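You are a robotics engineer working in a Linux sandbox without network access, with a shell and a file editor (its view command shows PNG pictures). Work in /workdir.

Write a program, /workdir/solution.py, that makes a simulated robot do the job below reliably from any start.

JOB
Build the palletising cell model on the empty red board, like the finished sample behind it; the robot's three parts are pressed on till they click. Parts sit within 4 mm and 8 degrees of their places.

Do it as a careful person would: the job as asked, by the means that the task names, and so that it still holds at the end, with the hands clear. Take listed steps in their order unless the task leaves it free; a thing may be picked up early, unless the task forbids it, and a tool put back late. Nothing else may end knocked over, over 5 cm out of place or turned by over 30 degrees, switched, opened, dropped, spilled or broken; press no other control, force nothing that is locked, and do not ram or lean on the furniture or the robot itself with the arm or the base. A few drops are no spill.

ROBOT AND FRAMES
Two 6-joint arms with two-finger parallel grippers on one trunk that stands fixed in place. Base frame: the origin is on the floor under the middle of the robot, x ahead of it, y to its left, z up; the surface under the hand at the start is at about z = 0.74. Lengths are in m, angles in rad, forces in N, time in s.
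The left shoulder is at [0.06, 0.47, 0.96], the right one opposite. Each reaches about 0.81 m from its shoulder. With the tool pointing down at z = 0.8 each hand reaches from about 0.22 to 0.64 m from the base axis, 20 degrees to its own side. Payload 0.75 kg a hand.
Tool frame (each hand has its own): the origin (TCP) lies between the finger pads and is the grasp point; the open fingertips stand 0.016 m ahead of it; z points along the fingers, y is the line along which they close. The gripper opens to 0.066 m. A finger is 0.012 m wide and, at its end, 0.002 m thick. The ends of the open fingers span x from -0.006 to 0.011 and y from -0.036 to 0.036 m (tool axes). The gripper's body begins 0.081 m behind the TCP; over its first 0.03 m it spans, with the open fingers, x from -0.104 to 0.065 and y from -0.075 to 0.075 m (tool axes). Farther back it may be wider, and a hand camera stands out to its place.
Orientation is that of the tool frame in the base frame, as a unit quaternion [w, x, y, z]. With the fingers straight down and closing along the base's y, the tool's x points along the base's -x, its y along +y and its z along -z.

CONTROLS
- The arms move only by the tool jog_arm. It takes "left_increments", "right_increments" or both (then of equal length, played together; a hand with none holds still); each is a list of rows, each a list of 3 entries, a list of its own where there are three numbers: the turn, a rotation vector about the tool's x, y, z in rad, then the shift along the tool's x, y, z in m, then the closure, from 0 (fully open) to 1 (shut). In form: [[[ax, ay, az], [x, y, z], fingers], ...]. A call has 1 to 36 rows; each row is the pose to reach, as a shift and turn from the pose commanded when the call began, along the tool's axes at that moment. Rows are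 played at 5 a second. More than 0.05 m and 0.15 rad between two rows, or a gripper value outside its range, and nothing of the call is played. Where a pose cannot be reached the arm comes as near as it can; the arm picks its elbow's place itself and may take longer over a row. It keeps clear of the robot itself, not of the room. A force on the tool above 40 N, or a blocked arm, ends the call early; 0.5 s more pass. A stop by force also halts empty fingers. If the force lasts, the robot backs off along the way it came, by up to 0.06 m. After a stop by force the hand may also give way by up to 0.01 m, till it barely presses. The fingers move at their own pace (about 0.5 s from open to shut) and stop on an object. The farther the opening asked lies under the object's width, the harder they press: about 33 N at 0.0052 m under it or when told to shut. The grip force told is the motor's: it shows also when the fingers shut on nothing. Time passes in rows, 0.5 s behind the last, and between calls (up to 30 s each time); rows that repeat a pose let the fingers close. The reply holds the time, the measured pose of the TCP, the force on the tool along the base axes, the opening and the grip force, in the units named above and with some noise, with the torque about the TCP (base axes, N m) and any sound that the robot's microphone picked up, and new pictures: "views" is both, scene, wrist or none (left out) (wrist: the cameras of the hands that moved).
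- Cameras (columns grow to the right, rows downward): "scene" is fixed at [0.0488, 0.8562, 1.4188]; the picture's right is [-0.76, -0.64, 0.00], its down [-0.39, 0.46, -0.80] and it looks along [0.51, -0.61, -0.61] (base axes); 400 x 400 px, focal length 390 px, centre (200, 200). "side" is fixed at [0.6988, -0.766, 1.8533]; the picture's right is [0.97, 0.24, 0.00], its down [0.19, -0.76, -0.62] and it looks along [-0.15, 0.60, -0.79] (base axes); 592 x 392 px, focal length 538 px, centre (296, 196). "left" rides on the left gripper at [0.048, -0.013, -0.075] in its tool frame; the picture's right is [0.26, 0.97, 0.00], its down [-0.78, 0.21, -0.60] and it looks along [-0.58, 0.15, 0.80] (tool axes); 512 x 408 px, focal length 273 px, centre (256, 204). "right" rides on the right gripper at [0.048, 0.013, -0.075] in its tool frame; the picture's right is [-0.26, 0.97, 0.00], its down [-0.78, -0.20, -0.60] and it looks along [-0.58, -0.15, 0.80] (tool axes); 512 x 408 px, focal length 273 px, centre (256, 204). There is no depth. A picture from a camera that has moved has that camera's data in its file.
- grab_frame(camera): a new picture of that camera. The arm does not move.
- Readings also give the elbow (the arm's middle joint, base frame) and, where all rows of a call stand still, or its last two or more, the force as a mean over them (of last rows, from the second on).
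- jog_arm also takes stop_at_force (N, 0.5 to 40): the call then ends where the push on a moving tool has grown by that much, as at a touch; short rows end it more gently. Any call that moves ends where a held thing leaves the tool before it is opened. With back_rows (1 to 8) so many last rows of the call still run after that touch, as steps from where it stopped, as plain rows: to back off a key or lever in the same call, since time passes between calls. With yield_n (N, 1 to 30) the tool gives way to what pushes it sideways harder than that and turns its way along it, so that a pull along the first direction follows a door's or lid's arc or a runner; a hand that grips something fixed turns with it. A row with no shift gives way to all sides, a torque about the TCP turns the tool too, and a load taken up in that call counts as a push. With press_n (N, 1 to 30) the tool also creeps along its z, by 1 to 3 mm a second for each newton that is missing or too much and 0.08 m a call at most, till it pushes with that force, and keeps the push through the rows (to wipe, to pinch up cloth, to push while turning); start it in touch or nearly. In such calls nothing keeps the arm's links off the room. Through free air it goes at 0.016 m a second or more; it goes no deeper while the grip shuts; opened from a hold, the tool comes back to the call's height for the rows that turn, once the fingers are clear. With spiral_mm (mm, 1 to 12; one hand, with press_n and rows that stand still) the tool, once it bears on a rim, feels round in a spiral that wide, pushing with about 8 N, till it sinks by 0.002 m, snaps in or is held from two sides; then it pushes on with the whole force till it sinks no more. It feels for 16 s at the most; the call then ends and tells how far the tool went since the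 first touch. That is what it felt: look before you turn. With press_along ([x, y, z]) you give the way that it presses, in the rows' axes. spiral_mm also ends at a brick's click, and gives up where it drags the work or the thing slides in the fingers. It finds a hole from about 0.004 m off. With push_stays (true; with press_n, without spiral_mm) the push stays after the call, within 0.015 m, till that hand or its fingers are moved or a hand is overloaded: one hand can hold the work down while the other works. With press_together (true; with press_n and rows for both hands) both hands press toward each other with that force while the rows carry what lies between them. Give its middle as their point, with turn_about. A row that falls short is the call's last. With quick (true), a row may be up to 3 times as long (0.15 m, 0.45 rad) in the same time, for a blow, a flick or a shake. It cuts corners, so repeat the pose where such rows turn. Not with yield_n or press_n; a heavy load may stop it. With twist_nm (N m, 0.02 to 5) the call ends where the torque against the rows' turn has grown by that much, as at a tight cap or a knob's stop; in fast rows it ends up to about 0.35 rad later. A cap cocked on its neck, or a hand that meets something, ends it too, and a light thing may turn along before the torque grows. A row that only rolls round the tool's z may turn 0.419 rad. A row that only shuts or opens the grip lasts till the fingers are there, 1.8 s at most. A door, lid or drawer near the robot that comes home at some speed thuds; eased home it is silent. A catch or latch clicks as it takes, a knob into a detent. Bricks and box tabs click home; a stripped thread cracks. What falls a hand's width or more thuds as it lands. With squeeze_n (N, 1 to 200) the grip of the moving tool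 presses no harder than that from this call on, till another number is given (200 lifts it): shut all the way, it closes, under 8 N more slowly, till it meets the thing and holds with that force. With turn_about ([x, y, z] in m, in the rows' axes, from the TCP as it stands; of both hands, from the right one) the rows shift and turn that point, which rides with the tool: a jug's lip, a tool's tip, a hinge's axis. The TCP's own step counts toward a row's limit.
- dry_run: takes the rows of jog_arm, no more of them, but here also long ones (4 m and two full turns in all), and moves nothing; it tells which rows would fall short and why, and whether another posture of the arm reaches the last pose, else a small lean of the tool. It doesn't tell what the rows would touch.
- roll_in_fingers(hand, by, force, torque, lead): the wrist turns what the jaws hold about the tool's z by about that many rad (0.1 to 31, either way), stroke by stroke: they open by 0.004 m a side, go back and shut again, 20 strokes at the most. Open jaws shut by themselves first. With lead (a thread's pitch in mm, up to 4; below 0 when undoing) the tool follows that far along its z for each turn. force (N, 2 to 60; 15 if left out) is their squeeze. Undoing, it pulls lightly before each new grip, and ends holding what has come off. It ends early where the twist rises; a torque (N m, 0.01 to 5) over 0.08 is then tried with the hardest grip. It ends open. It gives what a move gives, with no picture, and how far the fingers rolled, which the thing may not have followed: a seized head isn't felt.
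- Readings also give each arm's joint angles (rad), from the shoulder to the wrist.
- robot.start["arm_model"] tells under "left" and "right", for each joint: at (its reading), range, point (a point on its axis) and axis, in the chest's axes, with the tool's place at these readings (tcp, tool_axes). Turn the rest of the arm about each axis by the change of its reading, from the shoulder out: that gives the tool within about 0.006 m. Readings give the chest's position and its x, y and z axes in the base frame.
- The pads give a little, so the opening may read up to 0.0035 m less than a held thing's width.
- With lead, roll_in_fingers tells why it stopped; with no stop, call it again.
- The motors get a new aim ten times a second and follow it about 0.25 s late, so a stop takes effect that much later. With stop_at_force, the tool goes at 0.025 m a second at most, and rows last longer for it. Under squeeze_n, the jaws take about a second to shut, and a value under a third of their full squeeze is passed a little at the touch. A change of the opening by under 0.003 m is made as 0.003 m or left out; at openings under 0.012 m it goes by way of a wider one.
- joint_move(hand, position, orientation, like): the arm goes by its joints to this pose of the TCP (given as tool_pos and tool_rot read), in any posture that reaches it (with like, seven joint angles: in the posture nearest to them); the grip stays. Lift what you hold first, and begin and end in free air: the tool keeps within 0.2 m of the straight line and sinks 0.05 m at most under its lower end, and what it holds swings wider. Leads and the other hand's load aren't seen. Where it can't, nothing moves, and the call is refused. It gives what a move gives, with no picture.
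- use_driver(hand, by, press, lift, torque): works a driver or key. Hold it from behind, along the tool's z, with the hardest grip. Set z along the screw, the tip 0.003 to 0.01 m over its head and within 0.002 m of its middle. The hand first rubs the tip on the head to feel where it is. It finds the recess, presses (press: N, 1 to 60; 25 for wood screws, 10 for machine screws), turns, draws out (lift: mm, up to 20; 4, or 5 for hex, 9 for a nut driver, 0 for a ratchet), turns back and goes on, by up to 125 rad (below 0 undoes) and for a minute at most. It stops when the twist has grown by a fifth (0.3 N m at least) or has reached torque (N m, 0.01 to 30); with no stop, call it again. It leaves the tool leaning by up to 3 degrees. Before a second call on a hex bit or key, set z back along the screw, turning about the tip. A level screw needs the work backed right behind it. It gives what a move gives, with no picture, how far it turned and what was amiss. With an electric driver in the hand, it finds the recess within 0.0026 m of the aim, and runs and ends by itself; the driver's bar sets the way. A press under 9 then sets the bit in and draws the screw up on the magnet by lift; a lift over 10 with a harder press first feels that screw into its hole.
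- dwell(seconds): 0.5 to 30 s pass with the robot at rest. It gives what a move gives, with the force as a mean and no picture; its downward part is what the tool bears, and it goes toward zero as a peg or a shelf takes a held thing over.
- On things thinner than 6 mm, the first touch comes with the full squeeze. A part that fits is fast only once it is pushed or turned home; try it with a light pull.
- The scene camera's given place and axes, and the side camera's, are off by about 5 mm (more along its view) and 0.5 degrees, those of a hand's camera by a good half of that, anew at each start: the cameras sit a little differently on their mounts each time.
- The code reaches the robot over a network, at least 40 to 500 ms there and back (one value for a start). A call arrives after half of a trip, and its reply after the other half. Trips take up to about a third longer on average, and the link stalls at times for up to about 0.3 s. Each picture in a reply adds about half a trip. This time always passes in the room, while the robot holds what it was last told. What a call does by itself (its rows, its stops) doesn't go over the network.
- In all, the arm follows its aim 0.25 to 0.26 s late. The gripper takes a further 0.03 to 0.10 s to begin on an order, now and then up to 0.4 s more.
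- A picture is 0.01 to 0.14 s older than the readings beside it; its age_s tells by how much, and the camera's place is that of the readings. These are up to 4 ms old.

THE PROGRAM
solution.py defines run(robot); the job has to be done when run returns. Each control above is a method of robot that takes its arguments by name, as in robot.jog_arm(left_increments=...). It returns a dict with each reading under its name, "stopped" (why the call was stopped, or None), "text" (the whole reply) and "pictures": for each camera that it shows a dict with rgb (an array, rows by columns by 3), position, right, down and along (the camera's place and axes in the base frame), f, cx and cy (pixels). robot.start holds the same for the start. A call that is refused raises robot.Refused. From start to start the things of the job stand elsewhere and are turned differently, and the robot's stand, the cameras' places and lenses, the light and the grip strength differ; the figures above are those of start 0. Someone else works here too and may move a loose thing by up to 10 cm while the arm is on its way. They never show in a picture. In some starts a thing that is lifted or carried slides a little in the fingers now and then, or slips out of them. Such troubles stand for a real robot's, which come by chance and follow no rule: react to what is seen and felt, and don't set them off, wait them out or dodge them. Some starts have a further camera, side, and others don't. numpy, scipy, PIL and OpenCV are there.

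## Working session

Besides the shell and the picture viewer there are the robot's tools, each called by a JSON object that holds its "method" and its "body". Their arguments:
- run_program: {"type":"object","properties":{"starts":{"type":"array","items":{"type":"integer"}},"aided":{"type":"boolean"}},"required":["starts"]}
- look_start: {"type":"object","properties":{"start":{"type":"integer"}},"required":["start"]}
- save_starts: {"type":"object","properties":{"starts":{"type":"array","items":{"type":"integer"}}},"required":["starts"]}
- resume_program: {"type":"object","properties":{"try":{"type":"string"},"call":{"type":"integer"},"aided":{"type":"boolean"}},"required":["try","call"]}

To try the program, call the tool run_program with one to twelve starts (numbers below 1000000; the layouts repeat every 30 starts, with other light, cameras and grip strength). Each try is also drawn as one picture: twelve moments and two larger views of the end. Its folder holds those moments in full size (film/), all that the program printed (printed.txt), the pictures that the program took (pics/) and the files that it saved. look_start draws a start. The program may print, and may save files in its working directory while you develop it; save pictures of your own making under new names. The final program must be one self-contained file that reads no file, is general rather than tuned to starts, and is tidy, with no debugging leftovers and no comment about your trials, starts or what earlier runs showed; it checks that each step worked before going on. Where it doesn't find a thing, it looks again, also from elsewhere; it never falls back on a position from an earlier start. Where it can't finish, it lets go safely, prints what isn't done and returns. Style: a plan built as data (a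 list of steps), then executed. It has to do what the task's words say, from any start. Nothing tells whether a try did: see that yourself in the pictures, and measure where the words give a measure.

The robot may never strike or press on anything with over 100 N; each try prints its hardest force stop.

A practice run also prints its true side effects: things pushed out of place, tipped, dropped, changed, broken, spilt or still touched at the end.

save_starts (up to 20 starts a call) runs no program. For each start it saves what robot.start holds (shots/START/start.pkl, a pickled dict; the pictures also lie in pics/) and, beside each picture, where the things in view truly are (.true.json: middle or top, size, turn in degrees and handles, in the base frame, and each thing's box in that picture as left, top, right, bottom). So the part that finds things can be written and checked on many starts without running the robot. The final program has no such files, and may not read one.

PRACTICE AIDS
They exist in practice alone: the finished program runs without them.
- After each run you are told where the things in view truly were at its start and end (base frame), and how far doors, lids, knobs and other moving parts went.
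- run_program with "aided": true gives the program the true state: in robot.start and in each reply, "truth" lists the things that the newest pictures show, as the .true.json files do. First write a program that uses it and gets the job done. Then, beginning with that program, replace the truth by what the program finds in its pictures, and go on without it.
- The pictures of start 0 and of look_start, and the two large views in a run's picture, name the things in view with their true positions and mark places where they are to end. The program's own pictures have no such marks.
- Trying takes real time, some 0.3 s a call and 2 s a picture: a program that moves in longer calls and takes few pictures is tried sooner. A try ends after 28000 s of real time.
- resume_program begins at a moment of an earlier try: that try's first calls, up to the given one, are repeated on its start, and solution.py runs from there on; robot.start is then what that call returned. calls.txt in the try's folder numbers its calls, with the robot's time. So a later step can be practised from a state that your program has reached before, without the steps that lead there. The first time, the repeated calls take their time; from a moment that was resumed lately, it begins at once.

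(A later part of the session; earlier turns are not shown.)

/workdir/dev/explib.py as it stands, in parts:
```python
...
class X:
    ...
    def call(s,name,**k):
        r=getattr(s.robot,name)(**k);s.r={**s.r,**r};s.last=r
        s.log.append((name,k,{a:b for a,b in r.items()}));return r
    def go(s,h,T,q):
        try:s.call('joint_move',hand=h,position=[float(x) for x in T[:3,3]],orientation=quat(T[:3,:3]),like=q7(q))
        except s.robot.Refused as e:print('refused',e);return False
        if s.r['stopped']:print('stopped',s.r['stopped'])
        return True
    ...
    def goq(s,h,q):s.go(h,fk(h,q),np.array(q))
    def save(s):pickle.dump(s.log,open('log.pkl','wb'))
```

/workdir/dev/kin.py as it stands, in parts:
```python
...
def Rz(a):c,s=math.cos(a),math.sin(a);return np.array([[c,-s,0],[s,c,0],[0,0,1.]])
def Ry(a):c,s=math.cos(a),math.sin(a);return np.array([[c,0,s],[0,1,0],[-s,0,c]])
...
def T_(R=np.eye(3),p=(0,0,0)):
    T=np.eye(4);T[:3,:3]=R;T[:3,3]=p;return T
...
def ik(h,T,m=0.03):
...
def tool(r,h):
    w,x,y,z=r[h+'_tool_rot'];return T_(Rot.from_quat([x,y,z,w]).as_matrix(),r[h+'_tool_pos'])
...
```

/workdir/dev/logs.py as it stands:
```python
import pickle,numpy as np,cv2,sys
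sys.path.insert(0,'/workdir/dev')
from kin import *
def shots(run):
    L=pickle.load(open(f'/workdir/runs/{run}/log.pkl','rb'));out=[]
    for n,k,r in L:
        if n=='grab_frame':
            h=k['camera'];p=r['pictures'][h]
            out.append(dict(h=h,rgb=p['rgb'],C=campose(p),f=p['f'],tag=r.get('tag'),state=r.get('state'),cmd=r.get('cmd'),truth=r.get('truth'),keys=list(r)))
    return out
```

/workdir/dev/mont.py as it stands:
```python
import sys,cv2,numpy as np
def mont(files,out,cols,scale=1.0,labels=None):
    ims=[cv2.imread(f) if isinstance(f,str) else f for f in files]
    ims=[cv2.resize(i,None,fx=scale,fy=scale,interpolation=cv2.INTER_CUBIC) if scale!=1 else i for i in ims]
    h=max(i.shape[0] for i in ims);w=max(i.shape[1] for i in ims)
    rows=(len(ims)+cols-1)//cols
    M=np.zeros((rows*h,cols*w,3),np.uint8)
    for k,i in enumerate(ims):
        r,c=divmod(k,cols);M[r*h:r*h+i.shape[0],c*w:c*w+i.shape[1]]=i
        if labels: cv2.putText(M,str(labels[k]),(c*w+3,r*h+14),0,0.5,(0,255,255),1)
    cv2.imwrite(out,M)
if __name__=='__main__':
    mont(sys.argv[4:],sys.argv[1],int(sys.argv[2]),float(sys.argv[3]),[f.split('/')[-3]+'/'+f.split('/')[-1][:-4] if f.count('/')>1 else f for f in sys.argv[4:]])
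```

View /workdir/view/base.png

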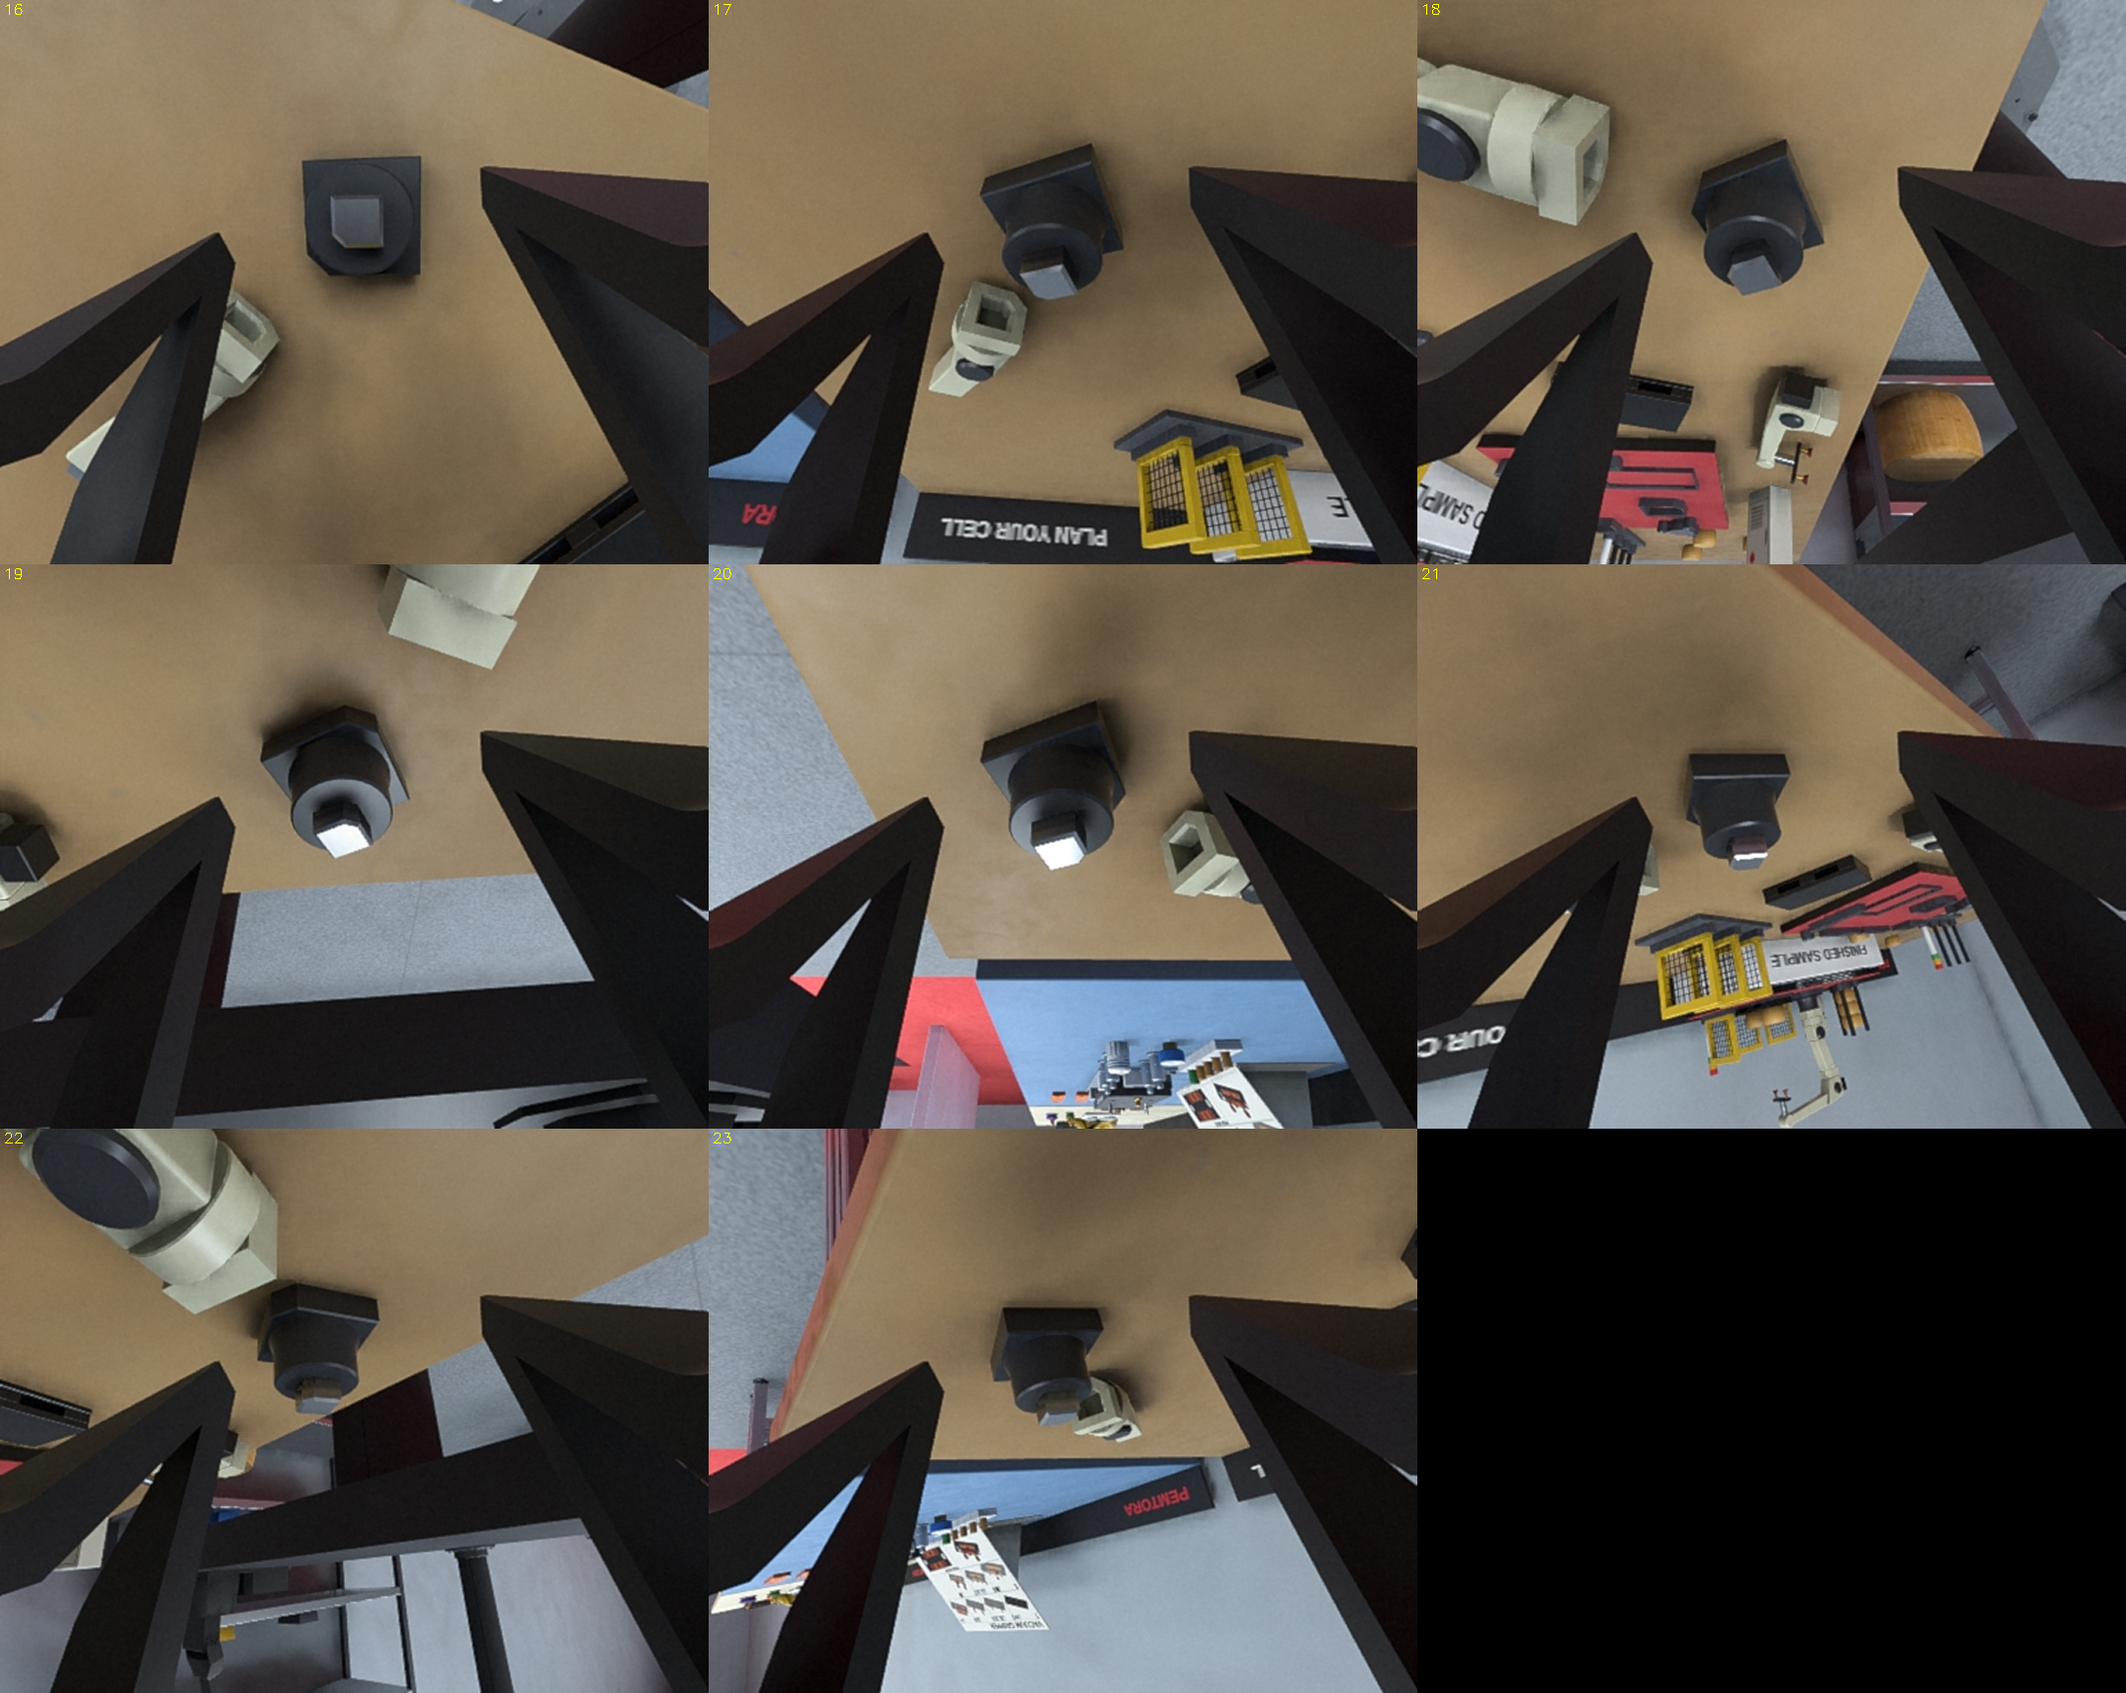

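View /workdir/view/upper.png

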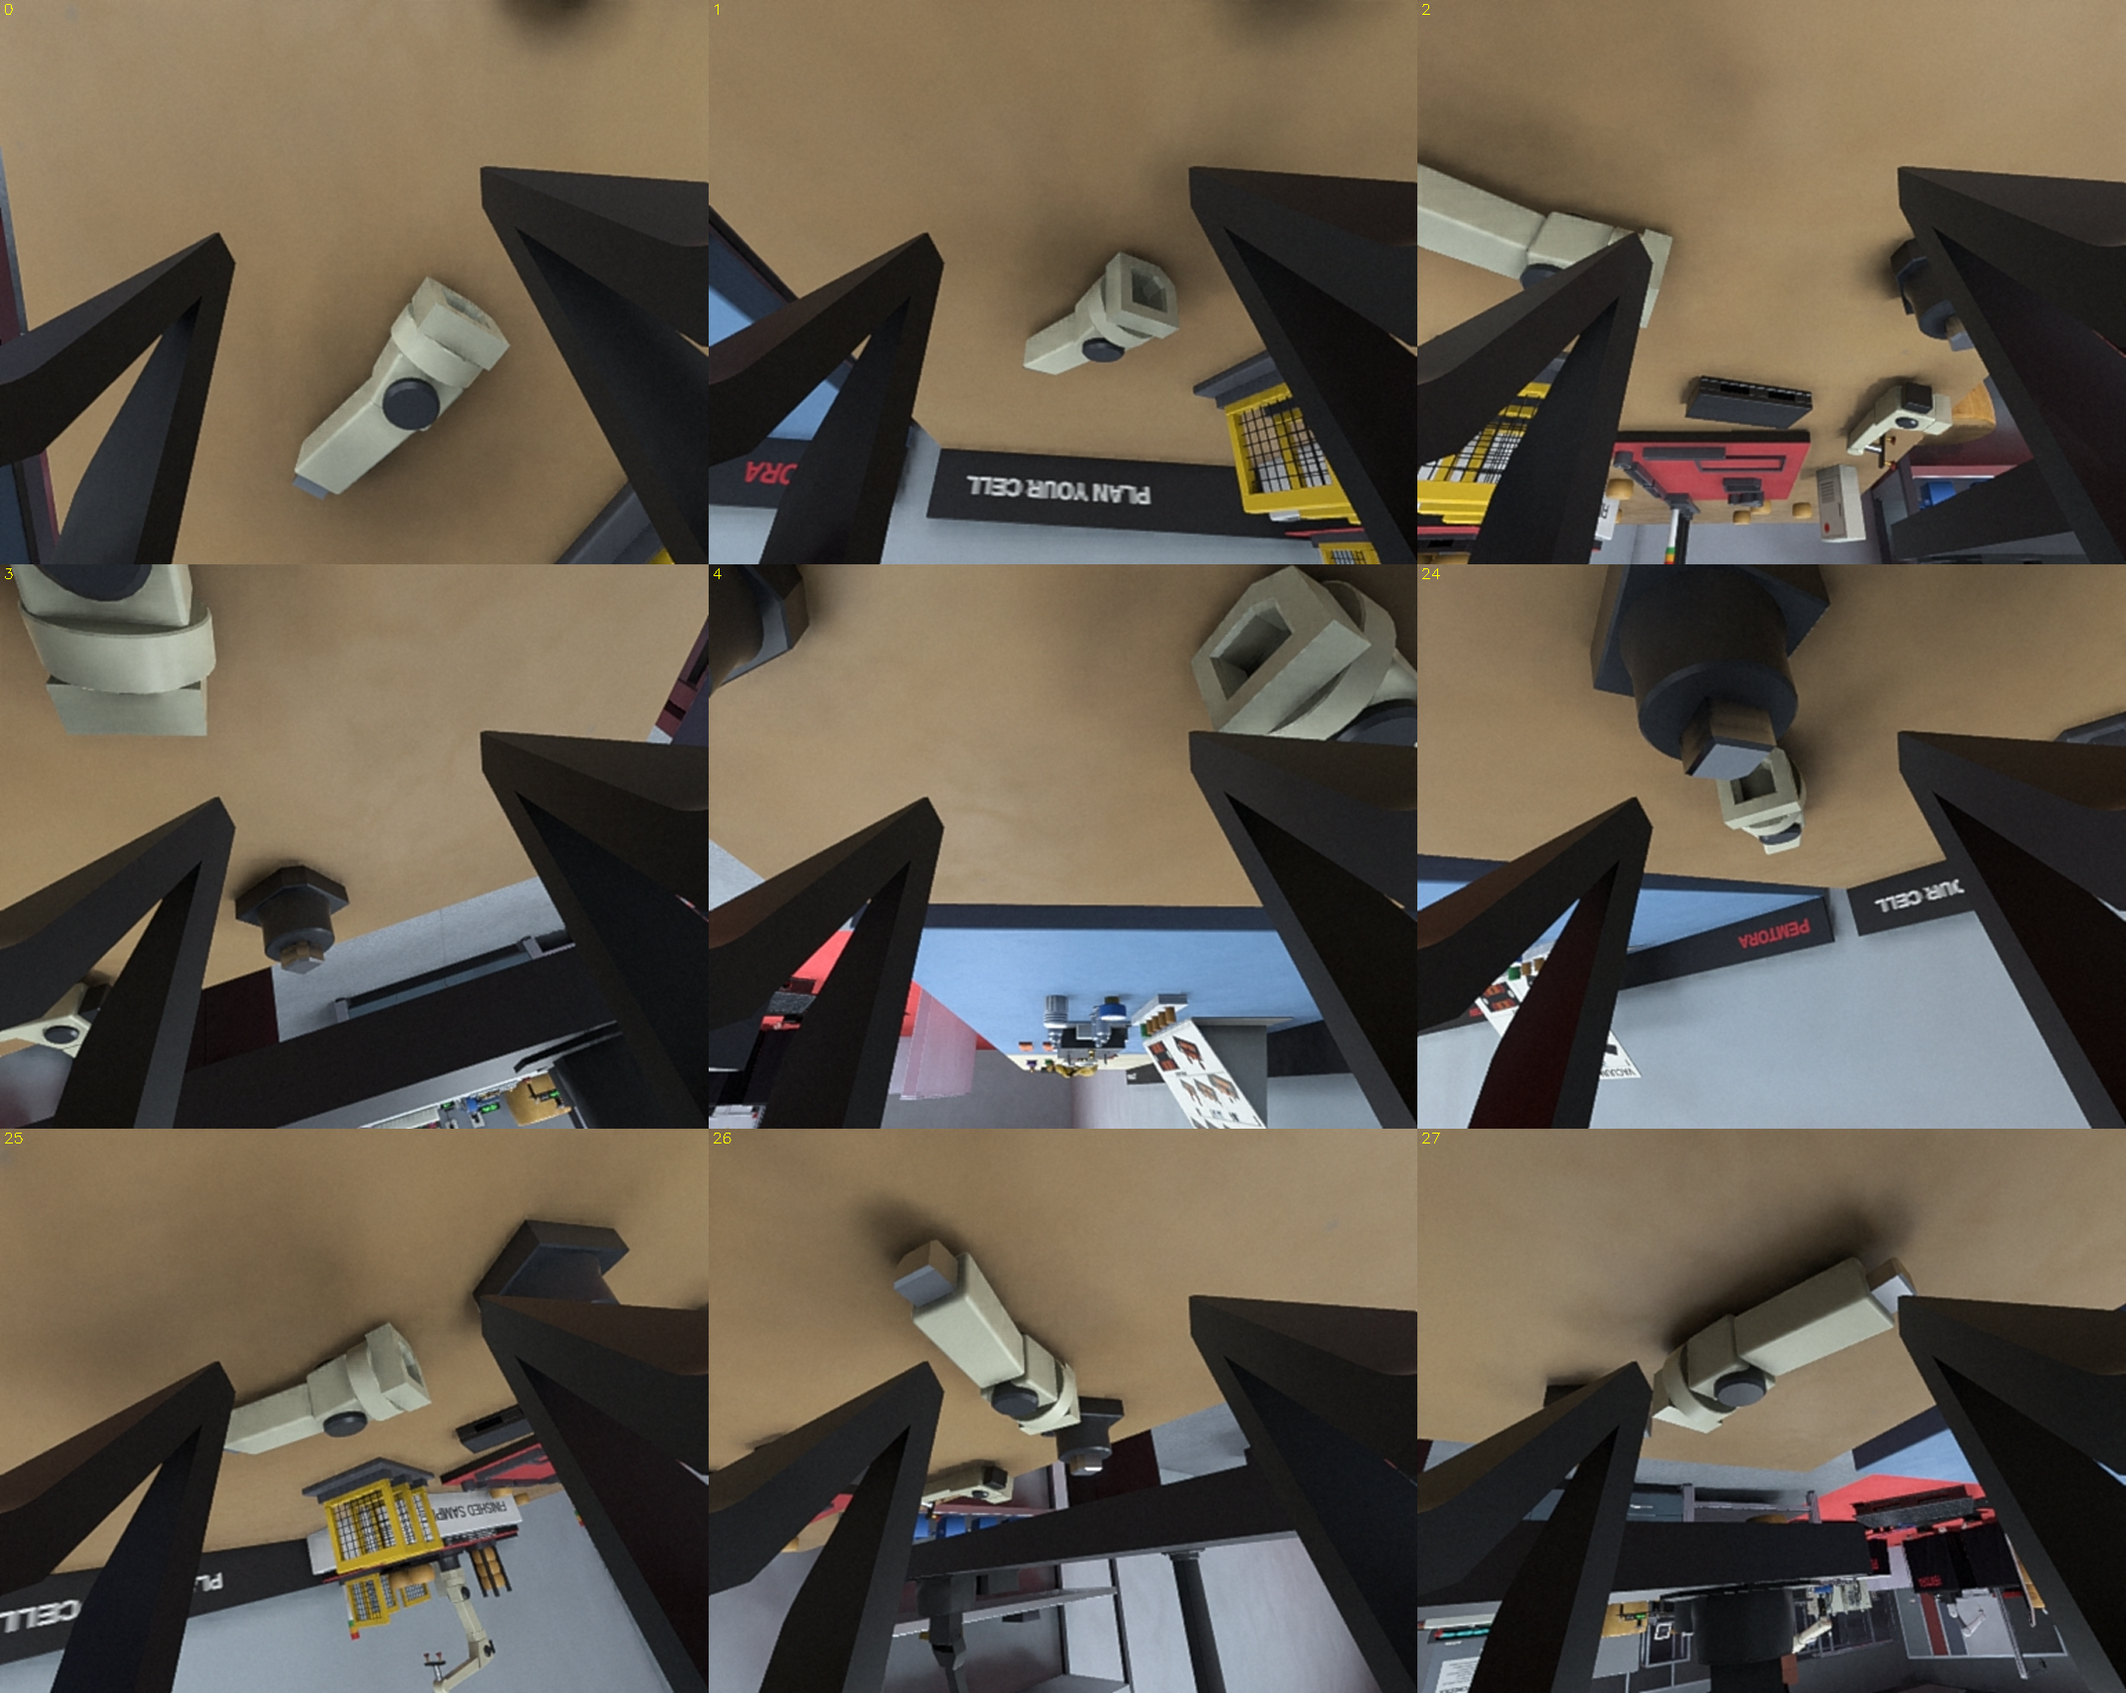

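View /workdir/view/fore.png

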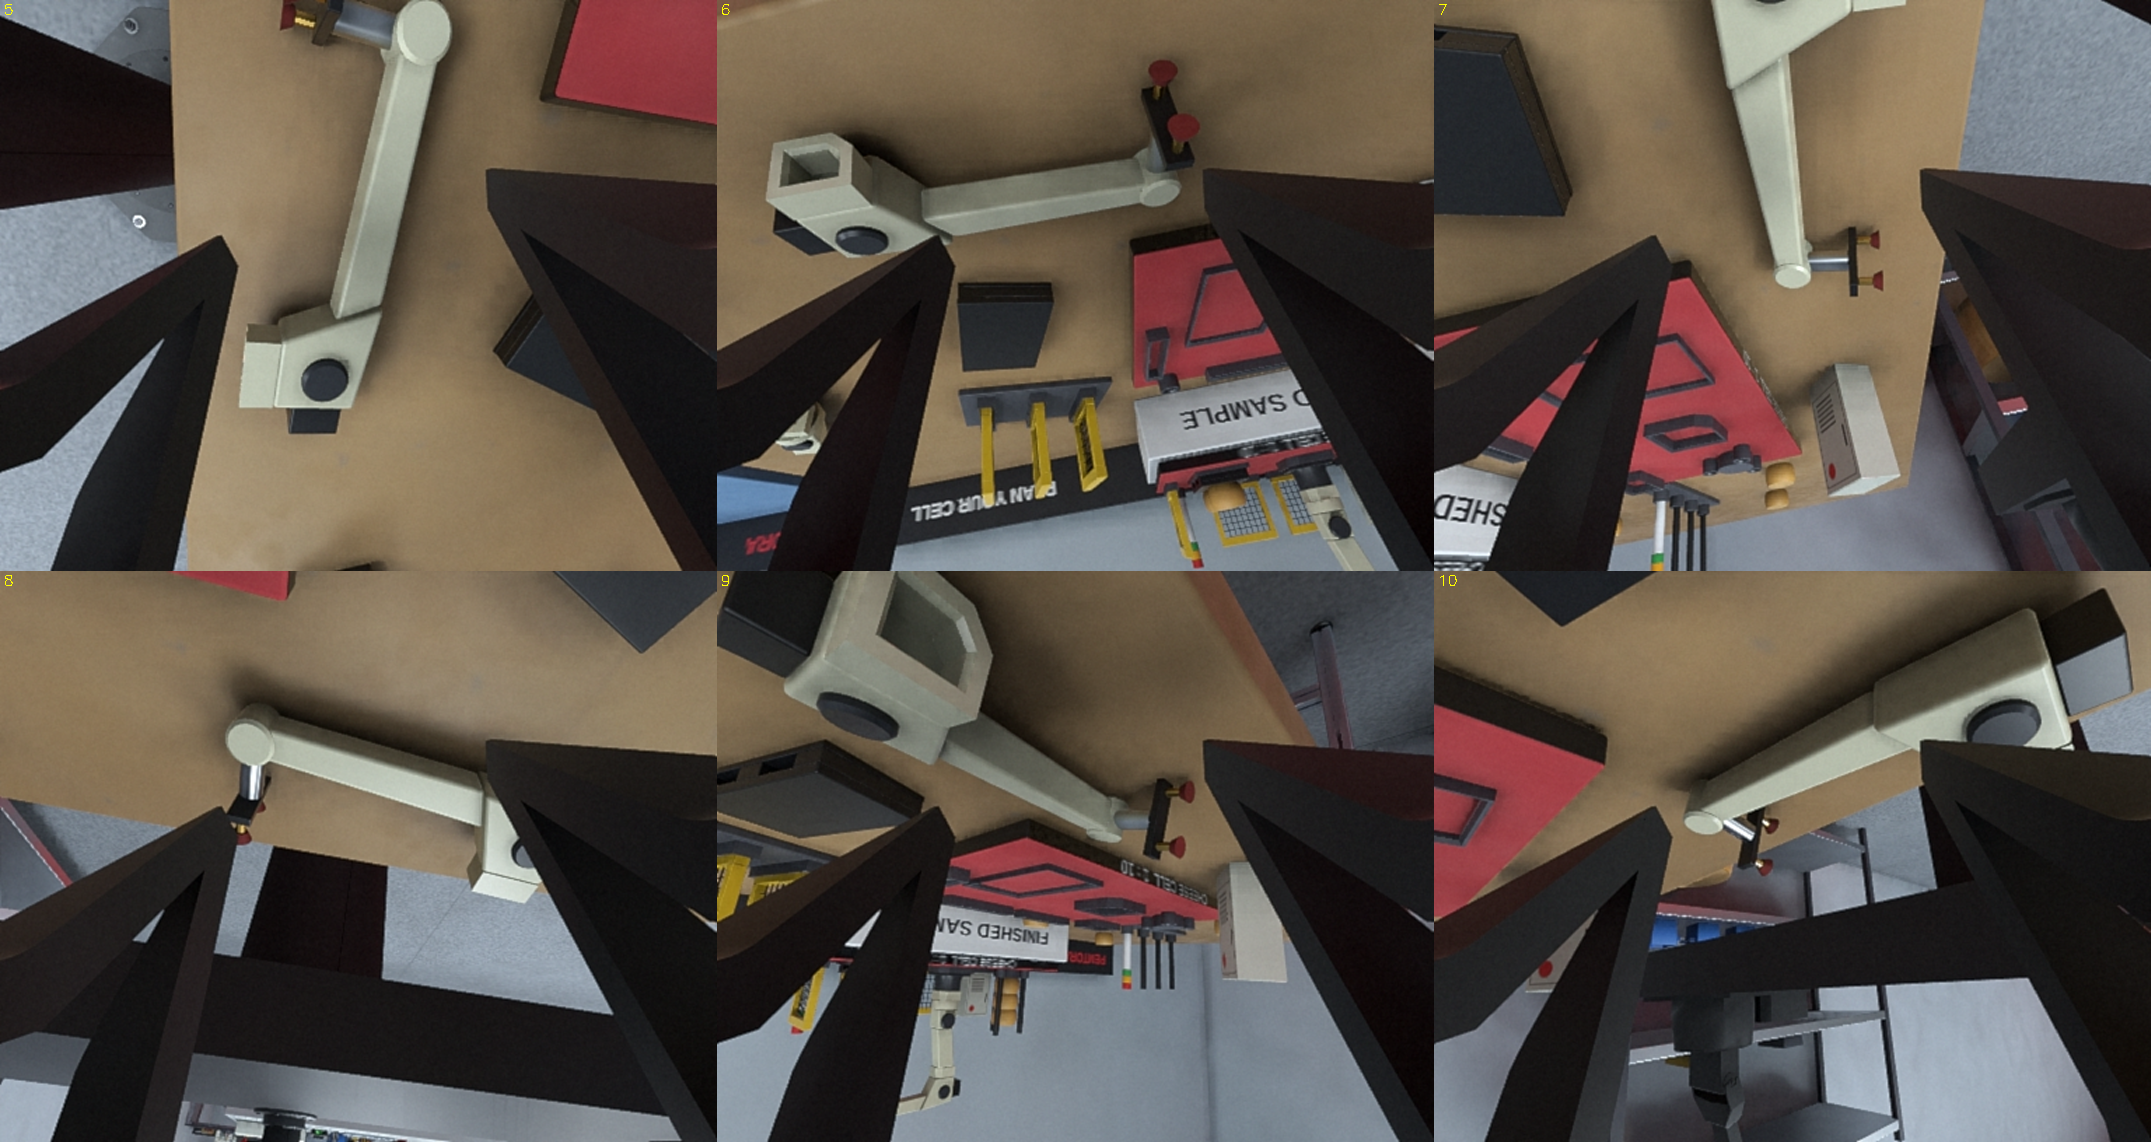

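View /workdir/view/a.png

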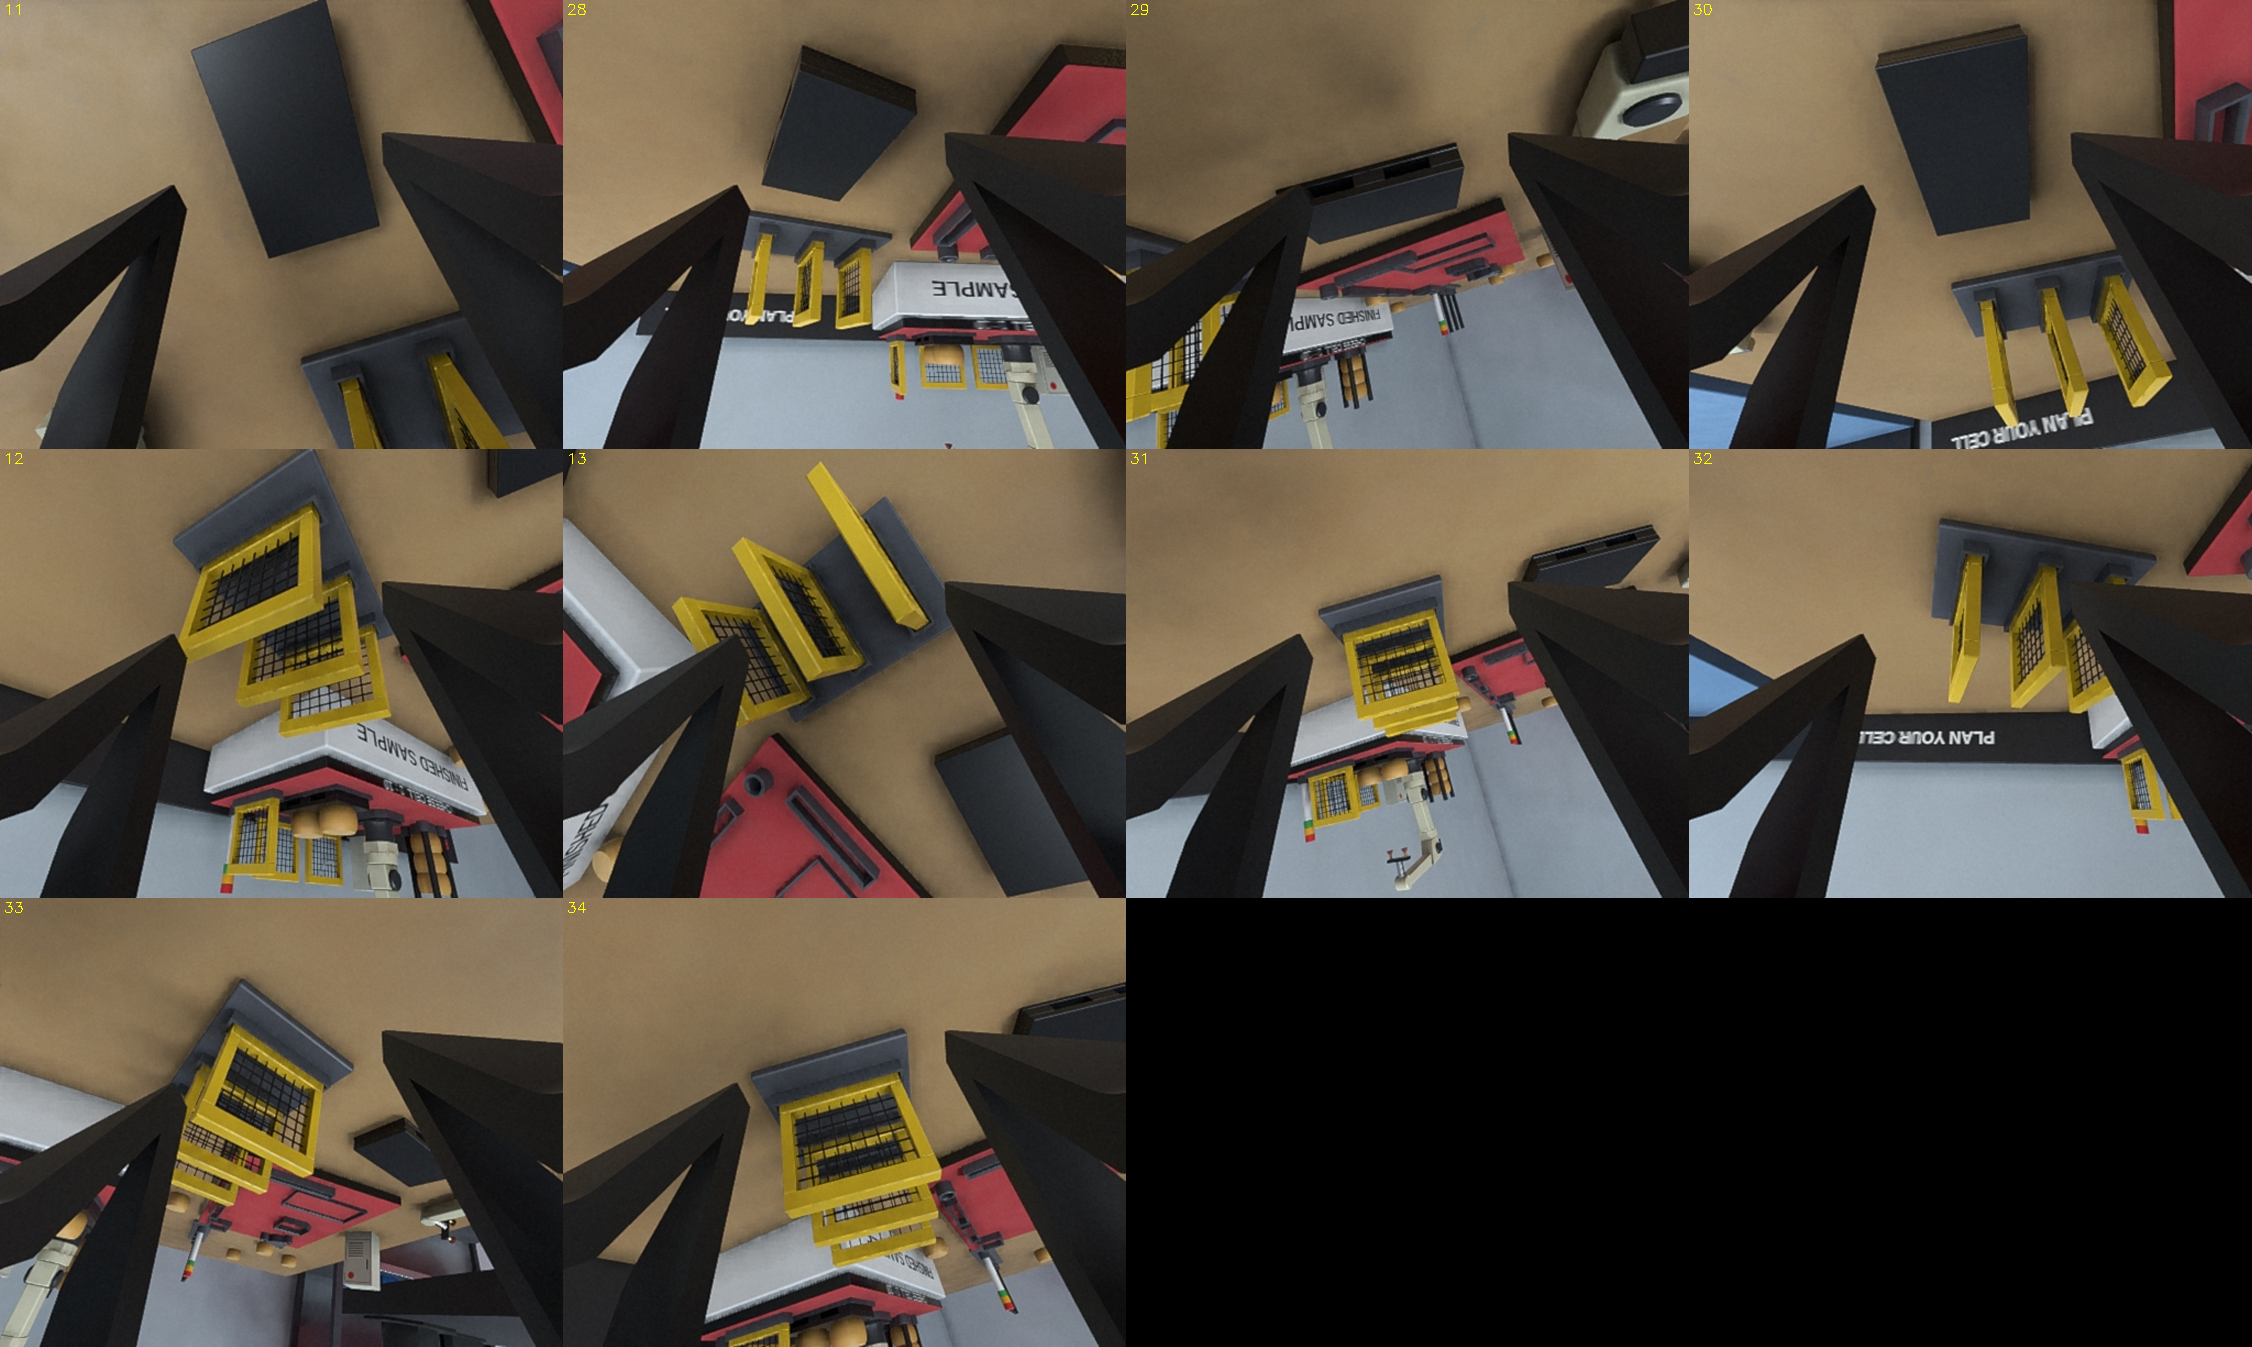

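View /workdir/view/b.png

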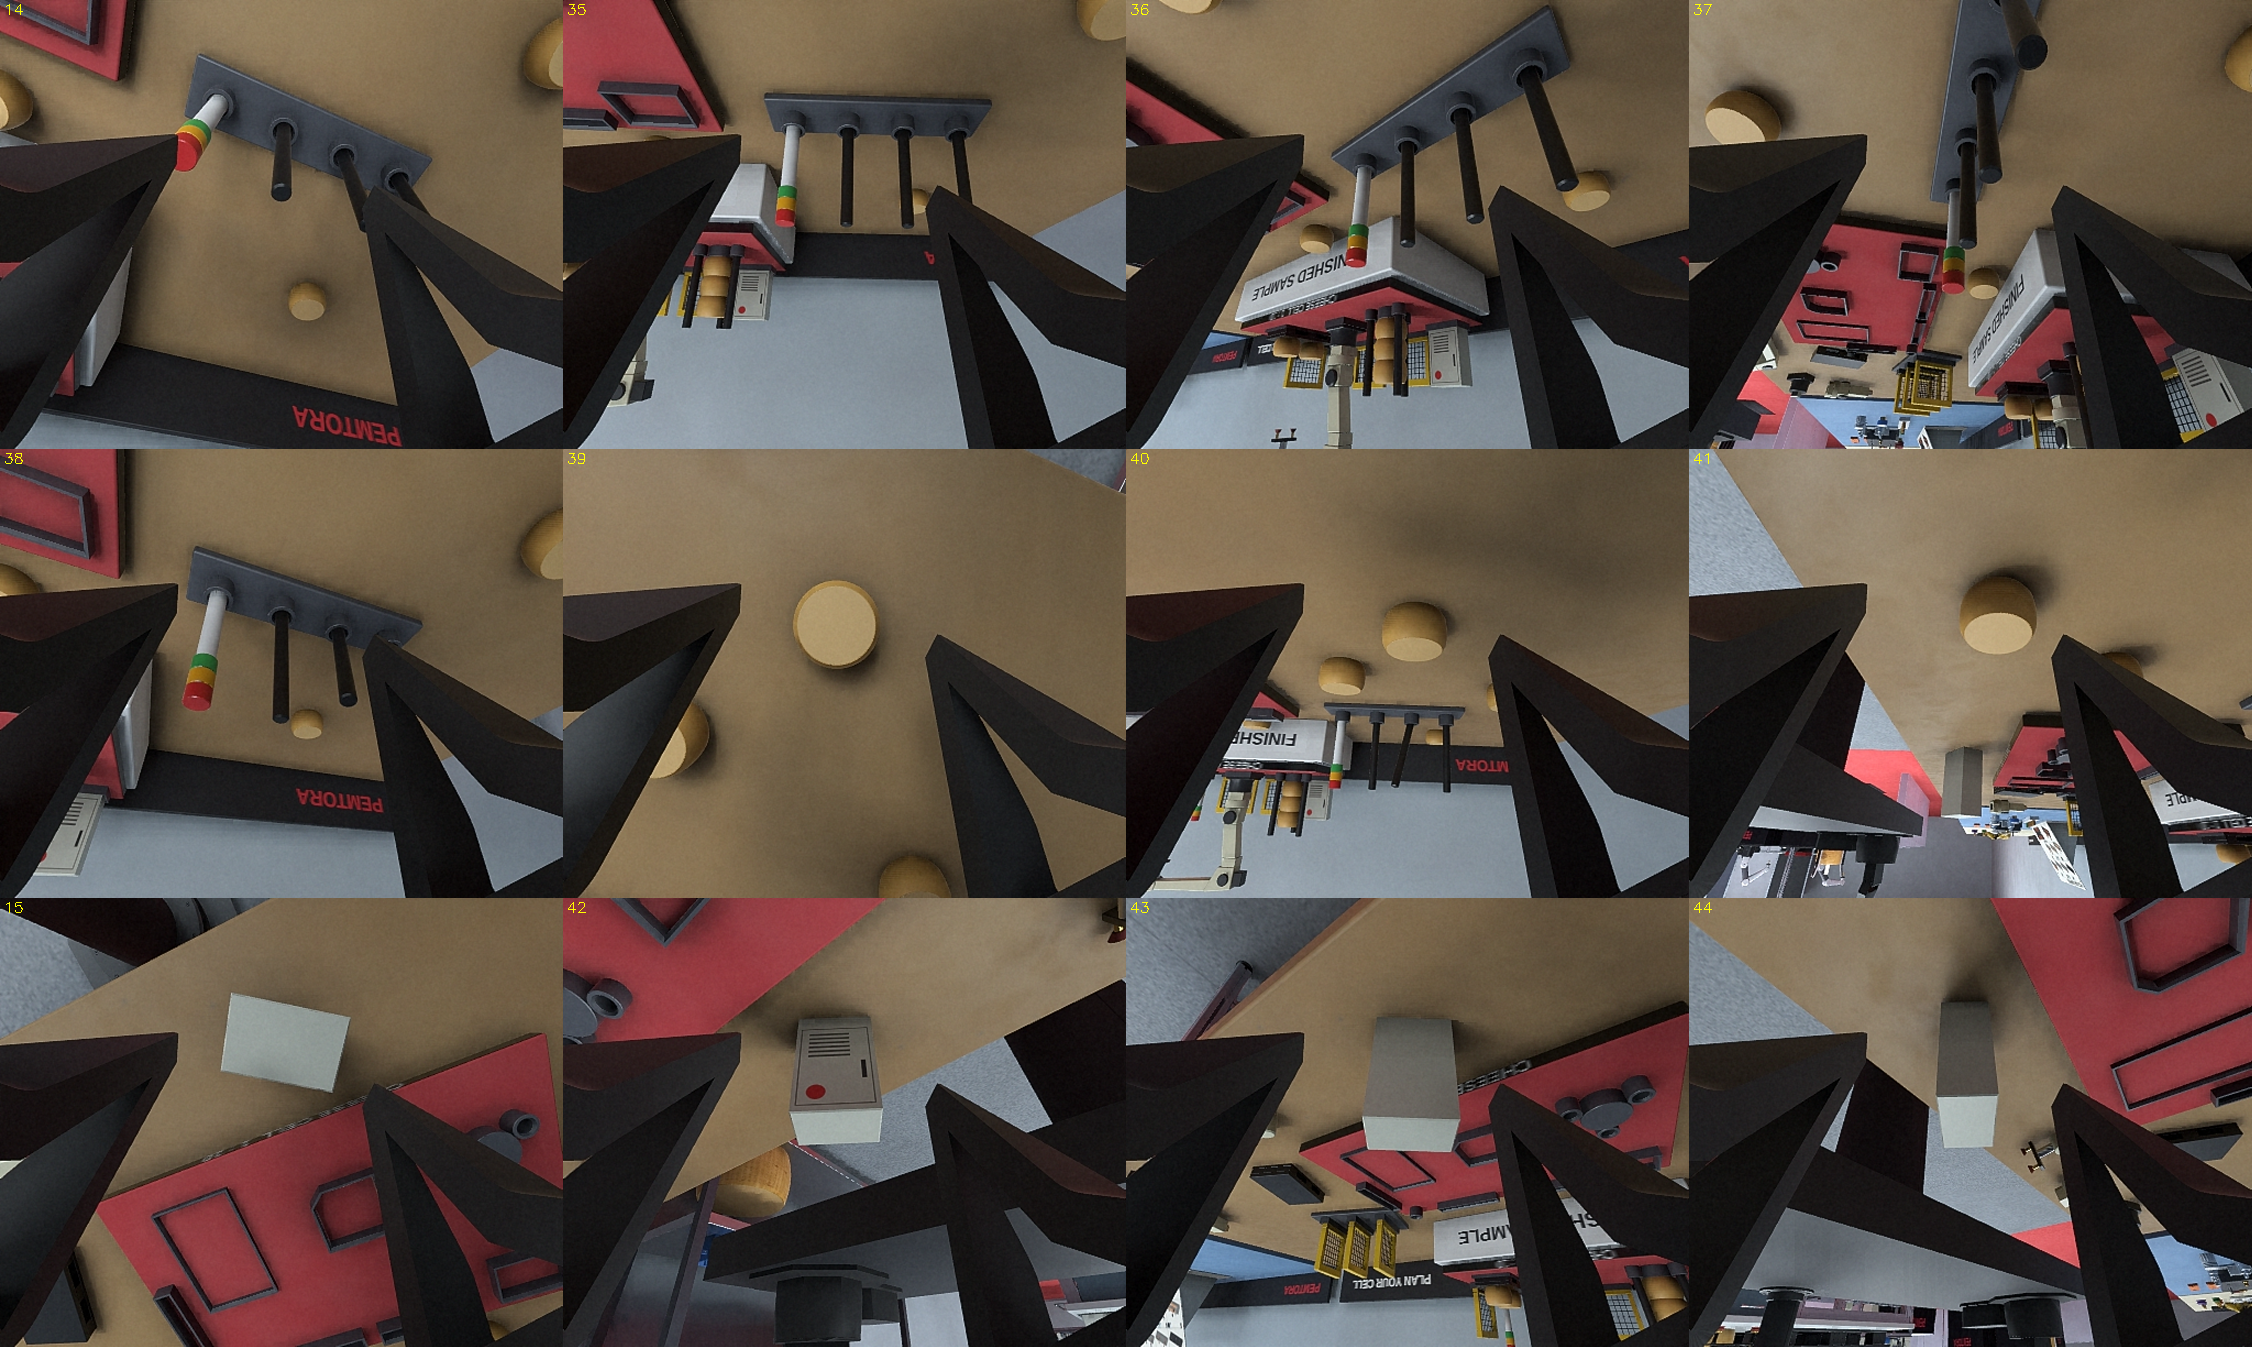

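```bash
cd /workdir
cat > dev/exp3.py <<'E'
def run(robot):
    x=X(robot);h='left'
    np.set_printoptions(precision=1,suppress=True,linewidth=200)
    x.goq('right',[0,-0.3,1.6,0,1.6,0])
    for p,tilt in[([0.48,0.2,0.88],0),([0.5,0.0,0.88],0.7)]:
        az=math.atan2(p[1]-0.47,p[0]-0.06)
        T=T_(Rz(az)@Ry(np.pi-tilt),p);x.go(h,T,ik(h,T)[0]);C=T.copy()
        def show(t):
            M=tool(x.r,h);x.log[-1][2]['cmd']=C.copy()
            dq=(ik(h,M)[0]-ik(h,C)[0])*1000
            print(t,x.r['time_s'],'cmd',(C[:3,3]-T[:3,3])*1000,'pos',(M[:3,3]-T[:3,3])*1000,'dq',dq,'F',x.r[h+'_contact_force'],x.r[h+'_moment'])
        show('jm');print(x.last['text'])
        for d in(0.5,0.5,2,5):x.call('dwell',seconds=d);show('dwell')
        def jog(d,n=1):
            nonlocal C
            v=C[:3,:3].T@np.array(d)/1000
            x.call('jog_arm',left_increments=[[[0,0,0],[float(a) for a in v*(i+1)/n],0] for i in range(n)],views='none');C=C@T_(p=v);show('jog')
        for k in range(6):jog([0,0,3])
        for k in range(10):jog([0,0,-3])
        for k in range(4):jog([2,0,0])
        for k in range(6):jog([-2,0,0])
        for k in range(4):jog([0,2,0])
        for k in range(6):jog([0,-2,0])
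        jog([0,0,40],2);x.call('dwell',seconds=1);show('dwell');jog([0,0,-40],2);x.call('dwell',seconds=1);show('dwell')
        print(x.last['text'])
    x.save()
E
cat dev/kin.py dev/explib.py dev/exp3.py > solution.py
```

```text
(no output)
```

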